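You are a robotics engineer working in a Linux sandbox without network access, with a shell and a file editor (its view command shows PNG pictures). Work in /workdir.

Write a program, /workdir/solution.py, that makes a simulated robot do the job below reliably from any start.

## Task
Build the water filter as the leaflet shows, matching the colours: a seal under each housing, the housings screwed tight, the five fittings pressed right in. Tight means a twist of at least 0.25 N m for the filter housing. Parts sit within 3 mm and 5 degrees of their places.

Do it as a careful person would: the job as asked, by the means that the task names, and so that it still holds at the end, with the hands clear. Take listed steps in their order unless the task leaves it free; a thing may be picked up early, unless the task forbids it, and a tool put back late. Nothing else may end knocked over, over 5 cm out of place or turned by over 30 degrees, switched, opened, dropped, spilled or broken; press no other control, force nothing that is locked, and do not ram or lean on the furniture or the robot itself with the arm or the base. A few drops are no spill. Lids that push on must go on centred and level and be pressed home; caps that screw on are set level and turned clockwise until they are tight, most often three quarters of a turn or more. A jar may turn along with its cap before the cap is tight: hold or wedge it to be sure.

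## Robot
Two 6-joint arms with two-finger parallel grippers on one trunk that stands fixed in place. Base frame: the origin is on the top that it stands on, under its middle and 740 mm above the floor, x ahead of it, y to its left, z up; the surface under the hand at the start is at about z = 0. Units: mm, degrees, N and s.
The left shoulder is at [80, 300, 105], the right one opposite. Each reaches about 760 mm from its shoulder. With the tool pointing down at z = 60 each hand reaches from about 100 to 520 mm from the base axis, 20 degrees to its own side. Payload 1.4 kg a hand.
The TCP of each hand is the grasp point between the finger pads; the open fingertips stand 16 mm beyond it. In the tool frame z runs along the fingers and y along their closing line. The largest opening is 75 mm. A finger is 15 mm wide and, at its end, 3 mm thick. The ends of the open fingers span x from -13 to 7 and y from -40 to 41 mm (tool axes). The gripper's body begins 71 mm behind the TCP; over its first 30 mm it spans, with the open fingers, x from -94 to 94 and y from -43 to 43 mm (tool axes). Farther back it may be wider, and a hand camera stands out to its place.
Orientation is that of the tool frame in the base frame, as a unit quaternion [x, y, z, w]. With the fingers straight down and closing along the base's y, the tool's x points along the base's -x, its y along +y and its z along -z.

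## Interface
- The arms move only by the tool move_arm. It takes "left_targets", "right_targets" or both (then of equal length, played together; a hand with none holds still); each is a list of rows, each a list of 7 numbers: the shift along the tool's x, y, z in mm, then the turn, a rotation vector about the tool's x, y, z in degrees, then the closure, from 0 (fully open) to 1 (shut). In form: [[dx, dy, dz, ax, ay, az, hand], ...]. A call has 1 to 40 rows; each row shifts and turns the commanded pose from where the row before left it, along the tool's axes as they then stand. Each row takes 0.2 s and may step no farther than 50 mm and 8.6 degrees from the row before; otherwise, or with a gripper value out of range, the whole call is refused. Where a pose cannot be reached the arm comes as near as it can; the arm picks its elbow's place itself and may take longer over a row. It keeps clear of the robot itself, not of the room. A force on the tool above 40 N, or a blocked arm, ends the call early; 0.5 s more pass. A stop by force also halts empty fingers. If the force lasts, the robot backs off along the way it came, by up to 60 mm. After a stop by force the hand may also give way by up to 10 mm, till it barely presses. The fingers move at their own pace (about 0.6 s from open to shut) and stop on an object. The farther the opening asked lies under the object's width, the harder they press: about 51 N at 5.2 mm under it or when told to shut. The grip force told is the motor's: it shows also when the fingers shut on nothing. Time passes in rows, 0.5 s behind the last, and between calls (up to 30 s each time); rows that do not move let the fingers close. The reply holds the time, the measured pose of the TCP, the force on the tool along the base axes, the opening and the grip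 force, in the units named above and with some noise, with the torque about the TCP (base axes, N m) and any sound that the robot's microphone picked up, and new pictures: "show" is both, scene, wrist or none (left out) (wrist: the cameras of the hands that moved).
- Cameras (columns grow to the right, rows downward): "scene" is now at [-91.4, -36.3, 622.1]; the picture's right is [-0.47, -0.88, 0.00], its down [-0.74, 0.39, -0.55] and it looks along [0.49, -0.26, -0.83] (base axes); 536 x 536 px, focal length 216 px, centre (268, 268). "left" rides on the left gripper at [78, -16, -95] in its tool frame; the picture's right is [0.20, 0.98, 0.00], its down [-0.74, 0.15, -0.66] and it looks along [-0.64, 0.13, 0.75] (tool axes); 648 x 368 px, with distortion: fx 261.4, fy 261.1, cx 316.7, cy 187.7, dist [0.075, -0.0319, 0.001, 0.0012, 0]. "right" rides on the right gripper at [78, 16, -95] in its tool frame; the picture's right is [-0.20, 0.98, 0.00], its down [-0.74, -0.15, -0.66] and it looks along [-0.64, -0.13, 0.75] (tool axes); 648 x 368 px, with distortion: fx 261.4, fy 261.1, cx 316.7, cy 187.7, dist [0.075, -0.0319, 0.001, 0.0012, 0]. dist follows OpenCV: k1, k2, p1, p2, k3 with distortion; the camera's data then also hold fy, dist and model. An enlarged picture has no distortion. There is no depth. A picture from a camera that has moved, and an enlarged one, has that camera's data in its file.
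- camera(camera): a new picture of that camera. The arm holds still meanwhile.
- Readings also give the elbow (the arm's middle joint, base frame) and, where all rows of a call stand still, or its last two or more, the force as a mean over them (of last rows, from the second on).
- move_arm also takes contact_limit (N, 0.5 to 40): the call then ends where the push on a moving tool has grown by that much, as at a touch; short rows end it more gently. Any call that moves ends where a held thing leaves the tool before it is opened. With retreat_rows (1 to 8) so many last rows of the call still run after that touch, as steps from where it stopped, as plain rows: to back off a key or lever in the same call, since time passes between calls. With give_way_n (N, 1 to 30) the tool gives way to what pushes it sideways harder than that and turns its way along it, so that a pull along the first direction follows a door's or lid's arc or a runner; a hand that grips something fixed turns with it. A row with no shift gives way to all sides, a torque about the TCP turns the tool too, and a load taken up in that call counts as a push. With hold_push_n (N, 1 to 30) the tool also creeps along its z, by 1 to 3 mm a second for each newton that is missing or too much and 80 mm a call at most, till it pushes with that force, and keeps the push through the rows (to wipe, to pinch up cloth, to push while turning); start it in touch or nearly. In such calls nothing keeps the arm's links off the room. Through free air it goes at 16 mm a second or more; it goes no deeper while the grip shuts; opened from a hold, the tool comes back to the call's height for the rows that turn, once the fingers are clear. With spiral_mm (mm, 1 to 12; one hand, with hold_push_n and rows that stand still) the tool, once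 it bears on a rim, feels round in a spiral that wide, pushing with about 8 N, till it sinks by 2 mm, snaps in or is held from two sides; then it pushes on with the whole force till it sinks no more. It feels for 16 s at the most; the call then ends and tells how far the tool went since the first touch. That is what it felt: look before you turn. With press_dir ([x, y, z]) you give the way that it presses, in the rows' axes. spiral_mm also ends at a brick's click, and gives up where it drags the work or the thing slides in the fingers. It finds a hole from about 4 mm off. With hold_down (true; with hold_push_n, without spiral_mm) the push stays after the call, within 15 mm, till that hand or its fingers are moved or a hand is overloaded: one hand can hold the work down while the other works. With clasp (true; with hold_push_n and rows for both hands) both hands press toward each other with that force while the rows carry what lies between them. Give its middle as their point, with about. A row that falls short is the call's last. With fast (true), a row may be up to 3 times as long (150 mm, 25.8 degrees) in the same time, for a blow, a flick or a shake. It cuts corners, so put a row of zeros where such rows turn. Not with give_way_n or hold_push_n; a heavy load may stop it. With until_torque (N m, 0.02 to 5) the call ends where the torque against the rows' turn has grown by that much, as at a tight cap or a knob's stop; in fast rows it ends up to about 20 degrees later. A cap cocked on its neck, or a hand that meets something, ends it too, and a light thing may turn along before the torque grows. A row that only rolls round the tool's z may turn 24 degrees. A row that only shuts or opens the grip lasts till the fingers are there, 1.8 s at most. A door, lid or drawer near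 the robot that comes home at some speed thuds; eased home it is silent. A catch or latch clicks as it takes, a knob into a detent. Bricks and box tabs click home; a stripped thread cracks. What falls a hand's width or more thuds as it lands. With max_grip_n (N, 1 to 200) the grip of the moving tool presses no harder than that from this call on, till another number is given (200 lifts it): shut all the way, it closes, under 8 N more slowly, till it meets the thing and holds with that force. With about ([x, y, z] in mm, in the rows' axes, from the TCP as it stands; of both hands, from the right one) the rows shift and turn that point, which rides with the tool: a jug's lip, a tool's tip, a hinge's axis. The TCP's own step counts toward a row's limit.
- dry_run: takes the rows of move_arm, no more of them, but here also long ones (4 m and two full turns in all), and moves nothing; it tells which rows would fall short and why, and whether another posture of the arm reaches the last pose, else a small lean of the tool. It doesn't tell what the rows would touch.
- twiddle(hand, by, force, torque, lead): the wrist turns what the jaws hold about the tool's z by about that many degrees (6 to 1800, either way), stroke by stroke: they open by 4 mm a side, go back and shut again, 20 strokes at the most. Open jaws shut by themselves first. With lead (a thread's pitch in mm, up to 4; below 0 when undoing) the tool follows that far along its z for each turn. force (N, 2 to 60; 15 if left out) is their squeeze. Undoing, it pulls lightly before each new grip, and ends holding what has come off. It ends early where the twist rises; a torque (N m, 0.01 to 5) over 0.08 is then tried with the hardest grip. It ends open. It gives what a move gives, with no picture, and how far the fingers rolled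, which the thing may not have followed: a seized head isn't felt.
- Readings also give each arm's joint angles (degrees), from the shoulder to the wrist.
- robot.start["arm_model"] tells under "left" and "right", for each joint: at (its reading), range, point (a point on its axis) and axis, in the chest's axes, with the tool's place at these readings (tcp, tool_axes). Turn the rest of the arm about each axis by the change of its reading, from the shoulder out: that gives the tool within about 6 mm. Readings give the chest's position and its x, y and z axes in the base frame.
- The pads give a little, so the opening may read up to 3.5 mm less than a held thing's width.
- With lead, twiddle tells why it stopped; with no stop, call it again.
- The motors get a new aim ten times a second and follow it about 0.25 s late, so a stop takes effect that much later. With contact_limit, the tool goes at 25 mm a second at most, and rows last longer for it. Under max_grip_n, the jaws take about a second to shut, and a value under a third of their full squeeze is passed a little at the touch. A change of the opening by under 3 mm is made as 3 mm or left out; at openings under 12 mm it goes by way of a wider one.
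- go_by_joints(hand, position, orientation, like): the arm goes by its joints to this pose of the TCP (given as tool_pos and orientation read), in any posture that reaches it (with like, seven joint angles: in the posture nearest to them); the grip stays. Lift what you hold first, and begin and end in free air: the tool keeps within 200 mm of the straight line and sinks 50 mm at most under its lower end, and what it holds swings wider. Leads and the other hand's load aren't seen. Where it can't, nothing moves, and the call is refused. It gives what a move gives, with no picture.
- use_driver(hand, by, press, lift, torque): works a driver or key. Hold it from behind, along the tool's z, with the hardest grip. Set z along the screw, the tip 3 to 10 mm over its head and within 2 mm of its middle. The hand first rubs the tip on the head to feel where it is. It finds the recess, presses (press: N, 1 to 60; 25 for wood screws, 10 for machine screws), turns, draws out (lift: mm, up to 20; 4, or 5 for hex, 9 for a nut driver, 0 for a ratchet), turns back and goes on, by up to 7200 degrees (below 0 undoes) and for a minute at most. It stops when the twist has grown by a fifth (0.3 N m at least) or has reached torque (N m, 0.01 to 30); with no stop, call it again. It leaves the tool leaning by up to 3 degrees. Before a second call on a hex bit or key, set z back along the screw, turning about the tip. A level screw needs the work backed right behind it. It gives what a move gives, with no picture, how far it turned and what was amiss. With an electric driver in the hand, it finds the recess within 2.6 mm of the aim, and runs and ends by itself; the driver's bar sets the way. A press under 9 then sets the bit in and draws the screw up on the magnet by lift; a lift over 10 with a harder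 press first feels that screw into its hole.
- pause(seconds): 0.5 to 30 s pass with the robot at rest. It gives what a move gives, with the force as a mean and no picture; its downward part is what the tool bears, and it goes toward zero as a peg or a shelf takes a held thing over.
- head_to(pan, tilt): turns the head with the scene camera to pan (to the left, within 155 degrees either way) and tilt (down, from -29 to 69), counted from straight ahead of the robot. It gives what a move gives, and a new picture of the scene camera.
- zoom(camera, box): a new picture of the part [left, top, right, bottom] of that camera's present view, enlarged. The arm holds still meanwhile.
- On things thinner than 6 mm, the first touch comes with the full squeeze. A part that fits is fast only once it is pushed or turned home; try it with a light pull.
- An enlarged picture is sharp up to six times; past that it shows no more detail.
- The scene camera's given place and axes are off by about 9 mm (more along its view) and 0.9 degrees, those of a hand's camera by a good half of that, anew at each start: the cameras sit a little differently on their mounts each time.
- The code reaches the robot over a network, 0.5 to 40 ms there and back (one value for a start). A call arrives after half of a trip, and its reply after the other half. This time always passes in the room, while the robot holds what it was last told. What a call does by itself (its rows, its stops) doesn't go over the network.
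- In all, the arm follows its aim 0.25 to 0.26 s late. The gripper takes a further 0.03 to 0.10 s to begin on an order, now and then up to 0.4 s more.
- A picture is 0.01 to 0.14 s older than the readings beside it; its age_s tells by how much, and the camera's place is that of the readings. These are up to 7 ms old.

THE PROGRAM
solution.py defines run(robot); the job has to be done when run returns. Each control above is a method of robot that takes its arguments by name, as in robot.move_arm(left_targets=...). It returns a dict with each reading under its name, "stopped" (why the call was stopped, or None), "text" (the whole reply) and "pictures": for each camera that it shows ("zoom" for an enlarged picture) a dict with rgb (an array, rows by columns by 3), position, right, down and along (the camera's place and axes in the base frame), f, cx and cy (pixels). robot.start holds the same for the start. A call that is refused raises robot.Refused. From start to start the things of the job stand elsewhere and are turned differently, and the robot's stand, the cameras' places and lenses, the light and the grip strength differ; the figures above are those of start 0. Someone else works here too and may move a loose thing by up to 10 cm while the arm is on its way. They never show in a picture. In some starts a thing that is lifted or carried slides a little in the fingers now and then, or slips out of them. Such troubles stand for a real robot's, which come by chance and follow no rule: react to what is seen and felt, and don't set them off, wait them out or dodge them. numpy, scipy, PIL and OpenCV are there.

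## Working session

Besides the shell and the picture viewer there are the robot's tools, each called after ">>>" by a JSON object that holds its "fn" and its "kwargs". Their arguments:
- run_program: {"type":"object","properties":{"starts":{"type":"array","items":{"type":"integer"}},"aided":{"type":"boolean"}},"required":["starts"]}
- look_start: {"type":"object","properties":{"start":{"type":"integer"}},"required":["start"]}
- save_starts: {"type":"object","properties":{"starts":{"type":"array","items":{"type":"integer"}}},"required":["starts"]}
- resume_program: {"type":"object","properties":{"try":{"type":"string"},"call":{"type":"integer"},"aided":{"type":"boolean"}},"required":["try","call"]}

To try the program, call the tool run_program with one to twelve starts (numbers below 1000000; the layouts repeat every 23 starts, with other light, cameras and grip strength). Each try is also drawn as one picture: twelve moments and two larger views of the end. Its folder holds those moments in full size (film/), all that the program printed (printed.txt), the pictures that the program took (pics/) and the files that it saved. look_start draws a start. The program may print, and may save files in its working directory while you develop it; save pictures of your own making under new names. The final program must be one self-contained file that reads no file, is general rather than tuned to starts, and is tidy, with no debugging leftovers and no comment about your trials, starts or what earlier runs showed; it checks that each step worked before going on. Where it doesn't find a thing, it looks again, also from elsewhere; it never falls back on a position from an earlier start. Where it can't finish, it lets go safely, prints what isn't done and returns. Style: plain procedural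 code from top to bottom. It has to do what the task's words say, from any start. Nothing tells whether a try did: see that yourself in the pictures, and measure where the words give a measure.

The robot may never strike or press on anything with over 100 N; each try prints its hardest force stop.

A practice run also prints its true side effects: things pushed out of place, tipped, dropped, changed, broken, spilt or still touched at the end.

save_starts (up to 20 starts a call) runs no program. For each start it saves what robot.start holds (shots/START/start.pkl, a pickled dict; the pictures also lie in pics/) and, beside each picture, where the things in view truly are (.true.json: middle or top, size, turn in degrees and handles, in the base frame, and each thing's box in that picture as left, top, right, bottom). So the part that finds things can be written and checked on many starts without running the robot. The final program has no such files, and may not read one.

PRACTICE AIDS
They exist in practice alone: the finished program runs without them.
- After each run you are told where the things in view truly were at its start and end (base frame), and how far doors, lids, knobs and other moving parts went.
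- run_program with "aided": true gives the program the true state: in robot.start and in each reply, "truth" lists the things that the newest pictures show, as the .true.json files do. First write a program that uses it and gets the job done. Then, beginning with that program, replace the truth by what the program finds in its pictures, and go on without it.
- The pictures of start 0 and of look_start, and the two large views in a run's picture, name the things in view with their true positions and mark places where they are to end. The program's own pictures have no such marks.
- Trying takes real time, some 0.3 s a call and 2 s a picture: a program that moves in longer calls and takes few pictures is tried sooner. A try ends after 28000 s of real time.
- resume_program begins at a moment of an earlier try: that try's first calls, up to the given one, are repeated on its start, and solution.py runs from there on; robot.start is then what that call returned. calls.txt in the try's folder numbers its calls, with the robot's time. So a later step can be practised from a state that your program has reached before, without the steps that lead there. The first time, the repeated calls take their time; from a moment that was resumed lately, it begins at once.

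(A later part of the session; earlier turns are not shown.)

```bash
cd /workdir && cat src/j_search.py
```

```text
# ---------------------------------------------------------------- finding things again

def squared(grasp, T):
    """The pose in the hand nearest to T that the flat pads leave to a thing that is gripped across its axis."""
    T = twist([0, 0, 0, *np.cross(T[:3, 2], unit(T[:3, 2] * [1, 0, 1]))]) @ T
    return shift(0, inv(grasp.tool)[1, 3] - T[1, 3], 0) @ T


def sight_held(hand, p):
    """Finds the held thing in its hand's picture, where it may have slid, and tells whether it is still there."""
    arm = now.arms[hand]
    kind, view, down = arm.held.kind, inv(arm.eye), -arm.tool[2, :3] * [1, 0, 1]
    m, small, loose = SHAPES[kind], kind in SOCKETS and kind != 'spout', kind == 'seal' or arm.grasp.odd
    spread = ((3, 3, 2, 8, 8, 8) if loose else (2, 1, 2, 1.5, 1.5, 2) if small
              else (5, .7, 5, 1, 8, 1) if kind == 'spout' else (3, 1, 3, 2, 6, 2))

    def fit(guess, handicap):
        prior = belief(guess, inv(guess)[:3, 3], spread, m['round'] or kind == 'spout')
        T, score, _ = track(m, view @ guess, p, [6, 4, 2.5, 1.5, 1, .6][small:5 + (kind == 'spout')], prior)
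        return score - handicap, T

    def jogged(T):
        return twist(RNG.normal(0, [1.5, 0, 2, 0, 4 * DEG, 0])) @ T @ turn(2, RNG.normal(0, 5 * DEG))

    was = arm.in_hand if loose else squared(arm.grasp, arm.in_hand)
    fits = [fit(was, 0)]
    if fits[0][0] < (.36 if small else .55):
        fits += [fit(shift(*slide * down) @ turn(1, tilt * DEG) @ was @ turn(2, swing * DEG), .2 if small else .08)
                 for slide in (-7, 0, 7, 14, 21) for tilt in (-12, 0, 12) for swing in ((-15, 0, 15) if kind == 'spout' else (0,))]
    for _ in range(12 * (kind == 'spout')):
        fits.append(fit(jogged(squared(arm.grasp, arm.eye @ best_first(fits)[0][1])), .015))
    score, T = best_first(fits)[0]
    print('  held', len(now.log), f'{score:.2f}', untwist(arm.eye @ T @ inv(arm.in_hand))[:3], f'{angle_between((arm.eye @ T)[:3, 2], arm.in_hand[:3, 2]) / DEG:.1f}', arm.opening)  #dbg
    now.notes.append(('fit', len(now.log), kind, T, score))  #dbg
    if arm.opening > 3 and score > .28:
        arm.in_hand = arm.eye @ T
    return arm.opening > (3 if score > .28 else max(3, .7 * arm.width))


def move_base(T):
    for thing in now.things:
        if thing.seat:
            thing.pose = T @ inv(now.base) @ thing.pose
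    now.base = T


def forget(thing, spot):
    now.things = [it for it in now.things if it is not thing]
    now.hints.append((thing.kind, spot, 110))
    now.stale = True


def review(p, but=None):
    """Notices tall loose things that are no longer where they were."""
    for thing in things_of('housing', *NECKS):
        if thing is not but and not thing.seat and thing.pose is not None:
            shown, share = agreement(p, thing.kind, thing.pose)
            print('  review', len(now.log), thing.kind, middle(thing), f'{shown:.2f} {share:.2f}') if shown > .6 and share < .45 else 0  #dbg
            if shown > .6 and share < .2:
                forget(thing, middle(thing))


def observe(hand, but=None):
    """A hand picture with all that is known entered in it, but for one thing; 'base' is the base's pose as it shows it."""
    arm, p = now.arms[hand], look(hand)
    if arm.held:
        p['held'] = sight_held(hand, p)
        account_for(p, arm.held.kind, arm.tool @ arm.in_hand)
    for thing in now.things:
        if thing is not but and thing.pose is not None:
            account_for(p, thing.kind, thing.pose)
    T, score, info = sight_base(p, 1)
    p['base'], p['base seen'] = p['pose'] @ T if score > .35 else now.base, score > .35
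    moved = untwist(inv(now.base) @ p['base'])
    doubt = np.diag(np.linalg.inv(info[np.ix_([0, 1, 5], [0, 1, 5])] + 1e-6 * np.eye(3))) ** .5 / [.5, .5, .25 * DEG]
    trusty = score > .5 and doubt.max() < 1 and size(arm.force) < 7 and size(p['base'][:3, 3] - p['pose'][:3, 3]) < 330
    if trusty and (size(moved[:2]) > 4 or abs(moved[5]) > 1.5 * DEG):
        print('  BASE MOVED', len(now.log), f'{score:.2f}', moved * [1, 1, 1, 57, 57, 57])  #dbg
        move_base(levelled(p['base']))
    p['base shown'] = agreement(p, 'base', now.base)[0]
    account_for(p, 'base', p['base'])
    p['base score'] = score  #dbg
    review(p, but)
    return p


def rested(m, T):
    """The pose T, tilted into a way of resting on the table if it is nearly in one."""
    ups = m['rests'][:, 2, :3]
    if m['round']:
        ups = np.c_[size(ups[:, :2])[:, None] * unit(T[2, :2]), ups[:, 2]]
    up, centre = T[:3, :3] @ ups[(ups @ T[2, :3]).argmax()], apply(T, m['centre'])
    near = up[2] > np.cos((5 if m['round'] else 11) * DEG)
    return shift(*centre) @ twist([0, 0, 0, *np.cross(up, UP) * near]) @ shift(*-centre) @ T


def refit(p, thing, T):
    """Fits a thing again from the pose T, also nearer and farther, as the hand may be lower or higher than it is thought to be.

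    Gives a score in which the colours count too, the pose as it is seen, and how far that lies above where the thing rests.
    """
    kind, m, points = thing.kind, SHAPES[thing.kind], apply(T, SHAPES[thing.kind]['fine'])
    floor = max(points[:, 2].min(), 0) * (gaps(points, np.zeros(len(points)), obstacles('right', [thing])).min() < 5)
    T = settle(kind, T, p, [10, 6, 4], (20, 20, 1.5, 2, 2, 90))[1]
    ray, tilt = apply(T, m['centre']) - p['pose'][:3, 3], 8 if abs(m['rests'][:, 2, 2] - T[2, 2]).min() > .03 else 2
    fits = [settle(kind, shift(*ray * rise / min(ray[2], -60)) @ T, p, [4, 2.5, 1.5, 1], (20, 20, 2.5, tilt, tilt, 90))
            for rise in (0, -12, -6, 6)[:1 if kind == 'spout' else 4]]
    score, T = best_first([(score - .004 * abs(S - T)[2, 3], S) for score, S in fits])[0]
    score += .3 * (agreement(p, kind, T)[1] - .5) + dial_bonus(p, kind, T)
    T = T if floor > 3 else rested(m, T)
    error = apply(T, m['fine'])[:, 2].min() - floor
    return score - (max(abs(error) - 3, 0) / 20) ** 2, T, error


def resight(p, thing, enough):
    """Finds a loose thing again in a picture, where it was or near there; tells whether it did so with enough of a score."""
    kind = thing.kind
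    score, T, error = refit(p, thing, thing.pose)
    score -= .2 * (kind == 'spout')
    for fits in candidates(kind, p, middle(thing), 130):
        near = [S for other, S in best_first(fits) if other > max(.25, score - .4) and plausible(kind, S, thing)
                and (score < .4 or size(apply(S, SHAPES[kind]['centre']) - middle(thing)) < 40)]
        for other, S, height in (refit(p, thing, S) for S in near[:3]):
            if other - .05 > score:
                score, T, error = other - .05, S, height
        if score > SURE + .1:
            break
    now.notes.append(('fit', len(now.log), kind, inv(p['pose']) @ T, score))  #dbg
    print('  seen', len(now.log), kind, f'{score:.2f} {agreement(p, kind, T)[1]:.2f}', apply(T, SHAPES[kind]['centre']), apply(T, SHAPES[kind]['centre']) - middle(thing), T[:3, 2], f'{error:.1f}')  #dbg
    if score > enough:
        along = T[:3, 2] @ thing.pose[:3, 2]
        thing.pose, thing.error = raised(T @ END_FOR_END if kind == 'housing' and along < 0 else T, -error), error
        if kind == 'housing':
            thing.doubtful = thing.doubtful or abs(along) < .8
            check_ends(dict(p, pose=raised(p['pose'], -error)), thing)
    return score > enough


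def tells_turn(thing, cameras):
    """Whether cameras at these poses show a seated thing whole, and from where its turn can be told, if that matters."""
    m, local = SHAPES[thing.kind], inv(cameras) @ thing.pose
    x, y, z = np.moveaxis(local[..., :3, :3] @ m['dots'].T + local[..., :3, 3:], -2, 0)
    framed = ((abs(x) < 1.1 * z) & (y > -.66 * z) & (y < .3 * z))[..., m['dots'][:, 2] > 24].all(-1)
    return framed & (abs(unit(inv(local)[..., :3, 3] - m['dots'].max(0) * UP)[..., 0]) < .75) | m['round'] | (not thing.seat)


def stand_off(hand, thing):
    """Brings a hand's camera to where it sees a thing well, this hand's if it can; gives that hand."""
    near, spot = 120 + SHAPES[thing.kind]['reach'] / 2, apply(thing.pose, SHAPES[thing.kind]['dots'].mean(0))
    for far, steep in ((near + 110, 55), (near + 200, 75)):
        for viewer in sorted(hands(), key=lambda other: other != hand):
            choice = viewpoints(viewer, spot, near, far, steep * DEG, 25)
            choice = choice[tells_turn(thing, forward(viewer, choice) @ now.arms[viewer].eye)]
            if len(choice) and attempt(travel, viewer, choice[abs(size((choice - now.arms[viewer].q) * SWEEP) - 160).argmin()]):
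                return viewer
    return hand


def relocate(hand, thing):
    """Finds a loose thing again from here or else from nearby, or gives it up for lost; tells whether it was found."""
    if resight(observe(hand, thing), thing, CLEAR - .12 * (thing.kind == 'spout')):
        return True
    if resight(observe(stand_off(hand, thing), thing), thing, .42):
        return True
    forget(thing, middle(thing))
    return False


def look_into(thing):
    """Looks at one end of a housing, to tell its mouth from its bottom."""
    options = [(abs(unit((forward(hand, q) @ now.arms[hand].eye)[:3, 3] - middle(thing)) @ thing.pose[:3, 2]), hand, q)
               for hand in hands() for q in viewpoints(hand, middle(thing), 190, 300, 60 * DEG, 45)]
    for _, hand, q in sorted(options, key=lambda option: -option[0] - RNG.uniform(0, .1))[:3]:
        if thing.doubtful and attempt(travel, hand, q) and not relocate(hand, thing):
            break
    thing.doubtful = False


def overview(p):
    """Enters the robot and all that is known into a scene picture."""
    p['pose'] = now.scene['pose']
    mask_robot(p)
    account_for(p, 'base', now.base)
    for thing in now.things:
        account_for(p, thing.kind, thing.pose)
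    return p


def rescan():
    """Parks the arms and goes over the table again with the scene camera."""
    for hand in SIDE:
        park(hand)
    find_things(overview(mosaic()), now.base[:3, 3], 520)
    now.stale = False


def in_sight(camera, spots, tops):
    """How well a hand's camera at this pose shows each of the spots, given the heights of what stands on the table."""
    x, y, z = apply(inv(camera), spots).T
    shown = (abs(x) < z) & (y > -.6 * z) & (y < .25 * z)
    for height in (20, 28, 45, 70, 100, 135):
        point = spots + (camera[:3, 3] - spots) * (height - spots[:, 2:]) / (camera[2, 3] - spots[:, 2:])
        i, j = np.clip((point - CELLS[0, 0])[:, :2] / CELL + .5, 0, np.array(tops.shape) - 1).astype(int).T
        shown &= tops[i, j] < height
    return shown * np.clip((480 - size(spots - camera[:3, 3])) / 240, 0, 1)


def search(views):
    """Looks for the missing things with the hands' cameras, where they are likeliest to be."""
    tops, solids = np.zeros(CELLS.shape[:2]), obstacles('right')
    for height in (4, 20, 28, 45, 70, 100, 135):
        tops[np.min([distance(solid, CELLS + [0, 0, height]) for solid in solids], 0) < 0] = height
    x, y = CELLS[..., 0], CELLS[..., 1]
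    spaced = (x % 20 == 0) & (y % 20 == 0) & (x > 20) & (y > now.wall) & (y < 300) & (now.fields[0][2] > 0) & (tops < 40)
    spots = CELLS[spaced] + (tops[spaced, None] + 8) * UP
    usual, left = (.06 + now.unseen[spaced] + (now.fields[1][2][spaced] < 9)) * (tops[spaced] == 0) + .02, np.ones(len(spots))
    for _ in range(views):
        if not missing():
            break
        hope = left * (usual + sum(np.exp(-(size(spots - spot) / radius) ** 2) * 3000 / radius ** 1.7
                                   for kind, spot, radius in now.hints if kind in missing()))
        options = [(hand, q, in_sight(forward(hand, q) @ now.arms[hand].eye, spots, tops))
                   for spot in RNG.choice(spots, 5, p=hope / hope.sum()) for hand in hands()
                   for q in viewpoints(hand, spot, 170, 340, 55 * DEG, 45)[:25]]
        if options:
            hand, q, shown = max(options, key=lambda option: option[2] @ hope)
            left *= 1 - .85 * shown
            print('  search', len(now.log), hand, missing(), (shown * hope) @ spots / (shown @ hope), f'{shown @ hope:.0f} of {hope.sum():.0f}')  #dbg
            if attempt(travel, hand, q):
                find_things(observe(hand), forward(hand, q)[:3, 3], 420)
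    now.hints = [hint for hint in now.hints if hint[0] in missing()]
    map_room(now.scene)
```

```bash
cd /workdir && cat src/k_handling.py src/z_run.py
```

```text
# ---------------------------------------------------------------- picking things up and laying them down

GRIP_FORCE = {'seal': 14, 'yellow': 30, 'black': 30, 'orange': 30, 'housing': 40}


def reach(plan, leniency):
    """Brings the open hand in front of the thing and looks at it from there; gives the tool's pose for the grip, if that still suits."""
    hand, thing, grasp = plan.hand, plan.thing, plan.grasp
    cost = rate_picks(hand, thing, thing.pose, [grasp])[:, 0]
    tool = spun(thing.kind, thing.pose)[cost.argmin()] @ grasp.tool
    approach = inverse(hand, tool @ shift(*grasp.back))[0]
    travel(hand, approach, grasp.opening)
    if not relocate(hand, thing) or now.stale or thing.doubtful:
        return None
    tools = spun(thing.kind, thing.pose) @ grasp.tool
    change = size(untwist(inv(tool) @ tools) * [1, 1, 1, 35, 35, 35])
    again = np.where(change < 15, rate_picks(hand, thing, thing.pose, [grasp], 3)[:, 0], np.inf)
    again[change < 2.5] = cost.min()
    if again.min() > 1.3 * cost.min() + leniency:
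        return None
    if size(now.arms[hand].q - approach) > .1:
        travel(hand, inverse(hand, tools[again.argmin()] @ shift(*grasp.back))[0])
    tool = tools[again.argmin()]
    return raised(tool, thing.error + max(.5 - lowest(tool, hand_balls(hand, grasp.opening)), 0) * (thing.kind != 'seal'))


def draw_out(hand):
    """Draws the spout out of the rack, leaning it to the rack's middle so that it does not jam; tells whether the rack stayed."""
    arm, rack = now.arms[hand], things_of('rack')[0]
    start, (foot, axis) = arm.tool, (arm.tool @ arm.in_hand)[:3, [3, 2]].T
    for lean in (4.5, 8, 2, 11):
        tilt = np.cross(axis, UP + lean * DEG * unit((rack.pose[:3, 3] - foot) * [1, 1, 0]))
        tool = shift(*foot) @ twist([0, 0, 0, *tilt]) @ shift(*-foot) @ start
        drive(hand, line(hand, raised(tool, 3)), 4)
        drive(hand, line(hand, raised(tool, LIFT)), 6)
        p = observe(hand, rack)
        _, T = max((settle('rack', raised(rack.pose, height), p, [12, 8, 5, 3, 2, 1], (15, 15, play, play / 2, play / 2, 8))
                    for height, play in ((0, 1), (0, 10), (18, 10))), key=lambda fit: fit[0])
        print('  drawn', len(now.log), lean, f'{_:.2f}', apply(T, (*RACK_HOLES[0][:2], 0)))  #dbg
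        if apply(T, (*RACK_HOLES[0][:2], 0))[2] < 10:
            return True
        drive(hand, line(hand, start), 6)
    return False


def lift(hand, tool):
    """Lifts the gripped thing, and puts it back if something heavy comes with it; tells whether it came alone."""
    drive(hand, line(hand, raised(tool, LIFT)), 10)
    alone = now.arms[hand].force[2] > -9
    if not alone:
        drive(hand, line(hand, tool), 8)
    return alone


def advance(hand, tool):
    drive(hand, line(hand, tool), 8, still=2)
    if short_of(hand, tool) > 2.8 and learn_sag(hand, inverse(hand, tool)[0], .6):
        drive(hand, line(hand, tool), 8, still=2)


def pick(plan, tool):
    """Grips the thing, lifts it and checks that it came along."""
    hand, thing, grasp = plan.hand, plan.thing, plan.grasp
    arm = now.arms[hand]
    thing.trouble[hand] += 2
    pinpoint(hand, tool @ shift(*grasp.back * .8), tool, (0, 0, 0), 1.5)
    attempt(advance, hand, tool)
    print('  at', len(now.log), (inv(tool) @ arm.tool)[:3, 3], arm.force)  #dbg
    if arm.lost or short_of(hand, tool) > (15 if grasp.odd and size(arm.force) < 7 else 7):
        print(f'Something is in the way to the {thing.kind}')
    else:
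        if thing.kind == 'seal' and not grasp.odd:
            drive(hand, line(hand, raised(tool, -2.5)), 5, press=3.5 * (thing.pose[2, 2] > .985), still=2)
        grip(hand, 0, GRIP_FORCE.get(thing.kind, 55))
    print('  grip', len(now.log), arm.opening, grasp.width, (inv(tool) @ arm.tool)[:3, 3], arm.force)  #dbg
    as_planned = abs(arm.opening - grasp.width) < 7
    if arm.closure < 1 or arm.opening < 3 or not (as_planned or grasp.odd):
        grip(hand, grasp.opening)
        drive(hand, line(hand, tool @ shift(*grasp.back)), 12)
        require(False, f'the fingers missed the {thing.kind}')
    in_hand = twist(untwist(inv(arm.tool) @ tool) * [1, 0, 1, 0, 1, 0]) @ inv(grasp.tool)
    arm.held, arm.in_hand, arm.grasp, arm.width = thing, in_hand, grasp, arm.opening if as_planned else np.inf
    arm.doubts = 2 if grasp.odd else -2 * (thing.kind == 'spout')
    racked, source, thing.pose = in_rack(thing), thing.pose, None
    if not (draw_out(hand) if racked else lift(hand, tool)):
        let_go(hand)
        require(False, f'the {thing.kind} is stuck')
    if not observe(hand)['held']:
        if arm.opening > 3:
            drive(hand, line(hand, tool), 8)
            let_go(hand)
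        arm.held, thing.pose = None, source
        relocate(hand, thing)
        require(False, f'the {thing.kind} did not come along')
    arm.width = arm.opening
    thing.trouble[hand] -= 2


def check_hold(hand):
    """Notices a thing that has left the fingers."""
    arm = now.arms[hand]
    thing = arm.held
    if not observe(hand)['held']:
        forget(thing, arm.tool[:3, 3] * [1, 1, 0])
        arm.held = None
        require(False, f'the {thing.kind} has slipped out')


def present_grasp(hand):
    arm = now.arms[hand]
    return SimpleNamespace(**dict(vars(arm.grasp), tool=inv(arm.in_hand), width=max(arm.opening, 4.7)))


def let_go(hand):
    """Opens the fingers as far as there is room, and backs off."""
    arm = now.arms[hand]
    thing, tool, solids = arm.held, arm.tool, obstacles(hand)
    thing.pose, arm.held = tool @ arm.in_hand, None
    openings = np.minimum(max(arm.opening, 5) + np.array([11, 16, 21]), 75)
    roomy = [opening for opening in openings if clearance(hand, arm.q[None], hand_balls(hand, opening), solids).min() > 5]
    grip(hand, max(roomy, default=openings[0]))
    drive(hand, line(hand, tool @ shift(*arm.grasp.back)), 10)
    return thing


def lay_down(hand, seat):
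    """Lays the held thing where it can be gripped anew for its seat; failing that, as it hangs from the fingers."""
    arm = now.arms[hand]
    kind, options = arm.held.kind, [(hand, [present_grasp(hand)], np.zeros(1))]
    plan = plan_relay(arm.held, seat, options, RELAY_COST + 2, SHAPES[kind]['rests'][:2])
    if not plan or plan.cost > 2 * HANGING_COST:
        plan = plan_relay(arm.held, seat, options, 50, [hanging(kind, present_grasp(hand))[1]]) or plan
    require(plan, f'there is no room to lay the {kind} down')
    print('  LAY', len(now.log), f'{plan.cost:.1f}', plan.place[:3, 3], plan.place[:3, 2])  #dbg
    travel(hand, inverse(hand, raised(plan.place, LIFT) @ inv(arm.in_hand))[0])
    check_hold(hand)
    tool = plan.place @ inv(arm.in_hand)
    room = min(apply(plan.place, SHAPES[kind]['corners'])[:, 2].min() + 1.5, lowest(tool, hand_balls(hand, arm.grasp.opening)) - .5)
    drive(hand, line(hand, raised(tool, -room)), 7, still=2)
    thing = let_go(hand)
    thing.pose, thing.relays = plan.place, thing.relays + 1
    relocate(hand, thing)


def on_base(thing):
    return (abs(apply(inv(now.base), middle(thing))[:2]) < (135, 68)).all()


def fetch(kind, seat):
    """Picks up a loose thing of this kind, one that has dropped onto the base or else the handiest; gives the plan for it."""
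    for leniency in (4, 8, 14, 22, 32, 45):
        review(overview(picture(order('camera', camera='scene')['pictures']['scene'], 'scene')))
        if now.stale:
            rescan()
            search(5)
        if all(thing.seat for thing in things_of(kind)):
            search(12)
        for thing in things_of(kind):
            if thing.doubtful:
                look_into(thing)
        loose = [thing for thing in things_of(kind) if not thing.seat]
        require(not seat.thing, f'the {kind} has dropped into its seat')
        require(loose, f'no {kind} is to be found')
        plan = plan_fetch([thing for thing in loose if on_base(thing)] or loose, seat)
        require(plan, f'the {kind} cannot be reached')
        print('PLAN', len(now.log), kind, f'{plan.cost:.1f}', plan.hand, middle(plan.thing), 'relay' * (plan.place is not None), 'odd' * plan.grasp.odd, inv(plan.grasp.tool)[:3, 2], inv(plan.grasp.tool)[:3, 3], plan.grasp.back)  #dbg
        tool = reach(plan, leniency)
        if tool is not None:
            pick(plan, tool)
            return plan
    require(False, f'the {kind} does not keep still')


# ---------------------------------------------------------------- the job

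def recover():
    """Notes the approach that failed, gets both hands clear and finds out whether they still hold anything."""
    now.failures.append(now.goal)
    for hand, arm in now.arms.items():
        if size(arm.q - PARK) > .15:
            if arm.held:
                attempt(check_hold, hand)
            elif arm.closure == 1:
                attempt(grip, hand, min(arm.opening + 12, 75))
            attempt(withdraw, hand)


def complete(seat):
    """Does what is left to do at a seat."""
    if not seat.sits:
        mount(seat)
    if seat.kind == 'housing' and not seat.tight:
        tighten(seat)
    if seat.kind in SOCKETS and not seat.snapped:
        press(seat)
    if not SHAPES[seat.kind]['round']:
        align(seat)


def plan_job():
    """The seats in the leaflet's order; of the necks, the one farthest from the arms comes first."""
    necks = sorted(NECKS, key=lambda colour: -min(size((now.base @ NECKS[colour])[:2, 3] - (60, y)) for y in (-300, 300)))
    fittings = [seat_for(kind, SOCKETS[kind][1]) for kind in ('bung', 'gauge', 'elbow', 'spout', 'knob')]
    now.seats = [seat_for(kind or colour, colour) for kind in ('seal', None, 'housing') for colour in necks] + fittings
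    now.seats += [seat for seat in fittings if not SHAPES[seat.kind]['round']]  # a last look at which way they point


def build():
    while now.seats:
        setbacks = 0
        while not attempt(complete, now.seats[0]):
            recover()
            setbacks += 1
            require(len(now.log) < 1600, 'too long')  #dbg
            require(setbacks < 20, f'giving up on the {now.seats[0].kind}')
        seat = now.seats[0]  #dbg
        now.seats, now.failures = now.seats[1:], []
        checkpoint('done ' + seat.kind)  #dbg


def prepare():
    survey()
    calibrate()
    search(8)
    plan_job()
    checkpoint('prepared')  #dbg


def run(robot):
    wake(robot)
    if attempt(prepare):
        attempt(build)
        for seat in now.seats:
            print(f'Not done: the {seat.kind} at the {seat.colour} seat')
    else:
        print('Not done: nothing has been built')
    if holder():
        attempt(lay_down, holder(), now.seats[0])
    for hand in SIDE:
        attempt(park, hand)
```

```bash
cd /workdir && cat src/l_mounting.py
```

```text
# ---------------------------------------------------------------- mounting things on the base

TIGHT = .34  # N m of twist beyond that of free turning
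MISSES = np.mgrid[-5.6:5.7:.35, -5.6:5.7:.35, :1].reshape(3, -1).T  # where an opening may be, from where it appears to be
TURNING = dict(GRASPS, housing=np.array([
    SimpleNamespace(tool=G, width=width, opening=opening, cost=cost, back=np.zeros(3)) for height in (97, 88, 76)
    for G, width, opening, cost in across(56, (height,), (0,), spare=14, leans=range(-60, 61, 15), cost=(97 - height) / 20)]))
TURNING['spout'] = np.r_[  # by its neck, else by its body; the upright pipe slips in the fingers
    all_grasps('spout', [(shift(0, -36, 0) @ G, *rest) for G, *rest in across(9.4, (131,), (2,), (90, 270), 0, 24, range(-60, 61, 10))]),
    [SimpleNamespace(**dict(vars(grasp), cost=grasp.cost + (15 if grasp.width < 10 else 2))) for grasp in GRASPS['spout']]]


def seat_for(kind, colour):
    """A thing's place on the base, with heights counted from there.

    turned counts a housing's steps of ten degrees.
    It is brought in at rise, meets the rim unless it is centred to within play, is in once it is below inside,
    and is lowered to short with the given push.
    """
    if kind in SOCKETS:
        pose, heights, push = SOCKETS[kind][0] @ shift(0, 0, SOCKET_TOP - 15), (24, 15, 8.3 if kind == 'spout' else 11, 1.5, 1.1), 9
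    else:
        pose = NECKS[colour] @ shift(0, 0, DECK)
        heights, push = {'seal': ((28, 15, 18, 13, 1.6), 0), 'housing': ((104, 15, 13.2, 10, 1.6), 4)}.get(kind, ((32, 23, 12, 0, 2.4), 2))
    return SimpleNamespace(kind=kind, colour=colour, pose=pose, push=push, thing=None, hand=None,
                           sits=False, snapped=False, tight=False, turned=0, shoves=0,
                           **dict(zip(('rise', 'rim', 'inside', 'short', 'play'), heights)))


def offset_from(hand, seat):
    """Looks at the held thing over its seat; gives the seat's place and the thing's offset from it."""
    arm, p = now.arms[hand], observe(hand)
    require(p['held'], f'the {seat.kind} has slipped out')
    require(p['base seen'] or p['base shown'] < .2, 'the base is not to be seen')
    place = (p['base'] @ seat.pose)[:3, 3]
    print('  off', len(now.log), f"base {p['base score']:.2f}", place - (now.base @ seat.pose)[:3, 3], (arm.tool @ arm.in_hand)[:3, 3] - place, (arm.tool @ arm.in_hand)[:2, 2] / DEG, arm.force)  #dbg
    return place, (arm.tool @ arm.in_hand)[:3, 3] - place


def push_home(hand, seat, tool, grasp):
    """Pushes the fitting that the hand holds harder and harder, till it snaps in; tells whether it got all the push there is."""
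    arm, q, push = now.arms[hand], inverse(hand, tool)[0], 16
    while not seat.snapped and size(arm.force) < 35 and push < 56:
        if push > 30 and rate_pushes(hand, tool @ inv(grasp.tool), [grasp], push)[0] > 20:
            break
        seat.snapped = 'snap' in drive(hand, [q], 5, press=push, still=2)['text']
        print('  push', len(now.log), f'{push:.0f}', seat.snapped, (inv(tool) @ now.arms[hand].tool)[:3, 3], now.arms[hand].force)  #dbg
        push += min(4.5, 36.5 - size(arm.force))
    firm = size(arm.force) > 33
    drive(hand, [q], 12, press=1)
    return firm


def insert(hand, seat, spin):
    """Lowers the held thing into its seat, trying other spots as long as it meets the rim."""
    arm, fitting = now.arms[hand], seat.kind in SOCKETS
    odds, aim, drift = (1 + (size(MISSES) / 3.5) ** 2) ** -3, np.zeros(3), np.zeros(3)
    catches = np.exp(-(size(MISSES[:, None] - MISSES) / seat.play) ** 4)

    def tool_at(height):
        facing = arm.tool @ arm.in_hand if SHAPES[seat.kind]['round'] else now.base @ seat.pose @ spin
        return shift(*place + aim - drift + height * UP) @ turn(2, np.arctan2(facing[1, 0], facing[0, 0])) @ inv(arm.in_hand)

    planned = arm.in_hand
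    place, off = offset_from(hand, seat)
    require(size(apply(arm.in_hand @ inv(planned), [(0, 0, 0), (0, 0, -60)]) - [(0, 0, 0), (0, 0, -60)]).max() < 9,
            f'the {seat.kind} has slid in the fingers')
    if seat.kind == 'housing':
        pinpoint(hand, tool_at(seat.rise), tool_at(seat.rise - 12), arm.in_hand[:3, 3], 2)
        drive(hand, line(hand, tool_at(78)), 8, still=2)
        require(short_of(hand, tool_at(78)) < 10, 'the housing has caught on the cartridge')
    for _ in range(14 if fitting else 4 if seat.kind == 'seal' else 7):
        drive(hand, line(hand, tool_at(seat.rim + 8)), 10, still=2)
        place, off = offset_from(hand, seat)
        pinpoint(hand, tool_at(seat.rim + 4), tool_at(seat.rim - 6), arm.in_hand[:3, 3], seat.play * .6)
        path = line(hand, tool_at(seat.short - 1))
        seat.snapped = 'snap' in drive(hand, [*path, path[-1]], 5, press=[0] * len(path) + [seat.push], still=2)['text']
        place, off = offset_from(hand, seat)
        if seat.snapped or off[2] < seat.inside and size(off[:2]) < (2 if seat.kind == 'seal' else 5):
            break
        require(off[2] < seat.rim + 7, f'something is in the way of the {seat.kind}')
        drive(hand, line(hand, tool_at(seat.rim + 3)), 10)
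        ray = place + off - (arm.tool @ arm.eye)[:3, 3]
        for spot, weight in ((off, .75), (aim, .4)):
            odds *= 1 - weight * np.exp(-(size(MISSES - spot * [1, 1, 0]) / seat.play) ** 4)
        odds *= np.exp(-(size(MISSES + ray * [1, 1, 0] * np.clip(seat.rim - off[2], -2, 2) / ray[2]) / 4) ** 2)
        aim, drift = MISSES[(catches @ odds).argmax()], np.clip(drift + .35 * (off - aim) * [1, 1, 0], -4, 4)
        print('  MISS', len(now.log), 'next', aim, drift)  #dbg
    else:
        require(seat.kind == 'seal', f'the {seat.kind} does not go in')
    aim, drift = np.zeros((2, 3)) if fitting else (aim, drift)
    if fitting and rate_pushes(hand, arm.tool @ arm.in_hand, [present_grasp(hand)])[0] < 8:
        push_home(hand, seat, tool_at(0), present_grasp(hand))
    elif seat.push:
        drive(hand, line(hand, tool_at(off[2] + 1))[-1:], 12)


def measure(seat):
    """The seated thing's pose from its seat, as the hand's camera shows it from here or else from nearby; None if it is not seen."""
    thing, play = seat.thing, .3 if seat.kind in SOCKETS else 1
    facing, found = levelled(inv(now.base) @ thing.pose)[:3, :3], None
    for view in range(4):
        if view:
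            seat.hand = stand_off(seat.hand, thing)
        p = observe(seat.hand, thing)
        T = p['base'] @ seat.pose
        T[:3, :3] = T[:3, :3] @ facing
        yaws = [0] if SHAPES[thing.kind]['round'] else range(-40 - 40 * view, 41 + 40 * view, 10)
        guesses = [raised(T, height) @ turn(2, yaw * DEG) for height in (0, 6, 12) for yaw in yaws]
        score, S = max((settle(thing.kind, S, p, [4, 2.5, 1.5, 1], (play, play, 4, 1, 1, 20)) for S in guesses), key=lambda fit: fit[0])
        now.notes.append(('fit', len(now.log), thing.kind, inv(p['pose']) @ S, score))  #dbg
        print('  measured', len(now.log), f"{score:.2f} base {p['base score']:.2f}", untwist(inv(p['base'] @ seat.pose) @ S) * [1, 1, 1, 57, 57, 57], tells_turn(thing, p['pose']))  #dbg
        if score > .45 and p['base seen']:
            found = inv(p['base'] @ seat.pose) @ S
            thing.pose = now.base @ seat.pose @ shift(0, 0, found[2, 3]) @ turn(2, untwist(levelled(found))[5])
            if tells_turn(thing, p['pose']):
                break
    return found


def holder():
    return next((hand for hand, arm in now.arms.items() if arm.held), None)


def still_outside(hand, seat):
    """Whether the hand still holds the thing and has not got it into its seat."""
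    arm, p = now.arms[hand], observe(hand)
    off = (arm.tool @ arm.in_hand - p['base'] @ seat.pose)[:3, 3]
    return p['held'] and not seat.snapped and (off[2] > seat.inside or size(off[:2]) > 8)


def bring(seat):
    """Brings a thing to its seat, by way of the table where it has to be gripped anew, and lets go of it there."""
    for _ in range(5):
        plan = None if holder() else fetch(seat.kind, seat)
        hand = holder()
        arm = now.arms[hand]
        cost = rate_seats(hand, arm.held, seat, [present_grasp(hand)])[:, 0]
        if arm.doubts < 2 and cost.min() < (40 if plan is None or plan.place is None else 2):
            break
        lay_down(hand, seat)
    require(arm.held, f'the {seat.kind} cannot be brought to its place')
    spin = SPINS[cost.argmin()]
    print('SEAT', len(now.log), seat.kind, f'{cost.min():.1f}', cost.argmin() * 15)  #dbg
    checkpoint('held ' + seat.kind)  #dbg
    arm.doubts += 1
    travel(hand, inverse(hand, raised(now.base @ seat.pose @ spin, seat.rise + 4) @ inv(arm.in_hand))[0])
    if arm.opening < arm.width - 3:
        check_hold(hand)
    if not attempt(insert, hand, seat, spin) and still_outside(hand, seat):
        arm.held.trouble[hand] += 1.5
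        drive(hand, line(hand, raised(arm.tool, max(5, seat.rise + seat.pose[2, 3] - (arm.tool @ arm.in_hand)[2, 3]))), 10)
        require(False, f'the {seat.kind} has to be brought in anew')
    arm.held.seat, seat.thing, seat.hand = seat, arm.held, hand
    let_go(hand)


def unseat(seat, complaint):
    """Takes a thing that turns out not to be in its seat for a loose one again."""
    thing = seat.thing
    thing.seat = seat.thing = None
    seat.sits, seat.turned = False, 0
    relocate(seat.hand, thing)
    require(False, complaint)


def mount(seat):
    """Puts a thing in its seat and checks how it sits."""
    if not seat.thing:
        bring(seat)
    found = measure(seat)
    height = found[2, 3] if found is not None else 0 if seat.kind in SOCKETS else np.inf
    if not seat.snapped and height > (13.3 if seat.kind == 'housing' else 11 if seat.kind in SOCKETS else 3):
        unseat(seat, f'the {seat.kind} does not sit right')
    seat.sits = True
    checkpoint('mounted ' + seat.kind)  #dbg


def plan_stroke(thing, angles):
    """The hand and grasp that can best turn a seated thing, and through which of the angles."""
    grasps, best = TURNING[thing.kind], (np.inf,)
    for hand in hands():
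        cost = rate_holds(hand, thing, thing.pose @ turn(2, angles), grasps, 0)
        for first in range(36 if thing.kind == 'housing' else 1):
            total = (np.maximum.accumulate(cost[first:])[1:] / 2 + [grasp.cost for grasp in grasps] + thing.trouble[hand]
                     + 2.5 * angles[-1] / (angles[first + 1:, None] - angles[first]))
            last, g = np.unravel_index(total.argmin(), total.shape)
            best = min(best, (total.min(), hand, grasps[g], angles[first:first + last + 2]), key=lambda plan: plan[0])
    require(len(best) > 1, f'the {thing.kind} cannot be turned')
    print('STROKE', len(now.log), f'{best[0]:.1f}', best[1], inv(best[2].tool)[:3, 2], inv(best[2].tool)[:3, 3], best[3][[0, -1]] / DEG)  #dbg
    return best[1:]


def close_in(hand, thing, grasp, angles):
    """Brings the open fingers round a seated thing; gives the postures that turn it through the angles."""
    tools = thing.pose @ turn(2, angles) @ grasp.tool
    path = np.array(way_out(hand, inverse(hand, tools[0])[0], hand_balls(hand, grasp.opening), obstacles(hand)))
    was = now.base @ thing.seat.pose
    travel(hand, path[-1], grasp.opening)
    drive(hand, path[-1:], 8)
    correction = shift(*(observe(hand)['base'] @ thing.seat.pose - was)[:3, 3])
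    require(size(correction[:3, 3]) < 9, 'the base has moved')
    drive(hand, inverse(hand, correction @ forward(hand, path[::-1]))[0], 9, still=2)
    return inverse(hand, correction @ tools)[0]


def tighten(seat):
    """Screws a housing down, stroke by stroke, till the twist rises, and checks that it has come down."""
    thing = seat.thing
    hand, grasp, angles = plan_stroke(thing, -10 * DEG * np.arange(61))
    arm, stroke, seat.hand = now.arms[hand], close_in(hand, thing, grasp, angles), hand
    felt, squeeze, limit, at = [.06] * 3, 26, seat.turned + 200, 0
    while felt[-1] < np.median(felt) + TIGHT and seat.turned < limit:
        if at == 0:
            grip(hand, 0, squeeze)
            require(abs(arm.opening - grasp.width) < 6, 'the fingers missed the housing')
        some = stroke[at + 1:at + (4 if seat.turned < 75 else 2)]
        drive(hand, some, 15, press=squeeze / 6, max_grip_n=squeeze)
        at, seat.turned = at + len(some), seat.turned + len(some)
        felt.append(arm.torque[2])
        print('  turn', len(now.log), seat.turned, (inv(forward(hand, some[-1])) @ arm.tool)[:3, 3], arm.force, (arm.torque * 100).round(), arm.opening)  #dbg
        if felt[-1] > np.median(felt) + TIGHT / 2:
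            squeeze = min(squeeze + 10, 56)
        if at == len(stroke) - 1 and felt[-1] < np.median(felt) + TIGHT:
            drive(hand, some[-1:], 15, still=0)
            grip(hand, grasp.opening)
            drive(hand, stroke[::-1], 28, still=2)
            at = 0
    drive(hand, stroke[at:at + 1], 15, still=0)
    grip(hand, grasp.opening)
    withdraw(hand)
    found = measure(seat)
    require(seat.turned < limit and (found is None or found[2, 3] < 8), 'the housing is not tight')
    seat.tight = True


def press(seat):
    """Grips a fitting anew that has not snapped into its socket yet, and pushes it home."""
    thing, options = seat.thing, []
    poses, grasps = spun(thing.kind, thing.pose), GRASPS[thing.kind]
    for hand in hands():
        cost = rate_holds(hand, thing, poses, grasps, 0) + rate_pushes(hand, poses, grasps) + [grasp.cost for grasp in grasps]
        options.append((cost.min() + thing.trouble[hand], hand, *np.unravel_index(cost.argmin(), cost.shape)))
    cost, hand, spin, g = min(options)
    print('PRESS', len(now.log), f'{cost:.1f}', hand, inv(grasps[g].tool)[:3, 2], inv(grasps[g].tool)[:3, 3])  #dbg
    require(cost < np.inf, f'the {thing.kind} cannot be pressed')
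    thing.trouble[hand] += 4
    seat.hand = hand
    q = close_in(hand, thing, grasps[g], np.array([spin * 15 * DEG]))[0]
    grip(hand, 0, 55)
    gripped = now.arms[hand].opening > 3
    firm = gripped and push_home(hand, seat, raised(forward(hand, q), (now.base @ seat.pose - thing.pose)[2, 3]), grasps[g])
    grip(hand, grasps[g].opening)
    withdraw(hand)
    found = measure(seat)
    if found is None and not gripped:
        unseat(seat, f'the {thing.kind} is not in its socket')
    seat.shoves += firm
    require(seat.snapped or seat.shoves > 1 and found is not None and found[2, 3] < 1.5, f'the {thing.kind} is not pressed home')
    seat.snapped = True


def align(seat):
    """Turns a fitting in its socket till it points as the leaflet shows."""
    thing = seat.thing
    for _ in range(9):
        found = measure(seat)
        require(found is not None, f'the {thing.kind} is not to be seen')
        angle = -untwist(found)[5]
        if abs(angle) < 2.2 * DEG:
            return
        seat.hand, grasp, angles = plan_stroke(thing, np.linspace(0, angle, 2 + int(abs(angle) / (10 * DEG))))
        stroke = close_in(seat.hand, thing, grasp, angles)
        grip(seat.hand, 0)
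        drive(seat.hand, stroke, 8, press=1, still=2)
        thing.pose = thing.pose @ turn(2, angles[-1])
        grip(seat.hand, grasp.opening)
        withdraw(seat.hand)
    require(False, f'the {thing.kind} does not point the right way')
```

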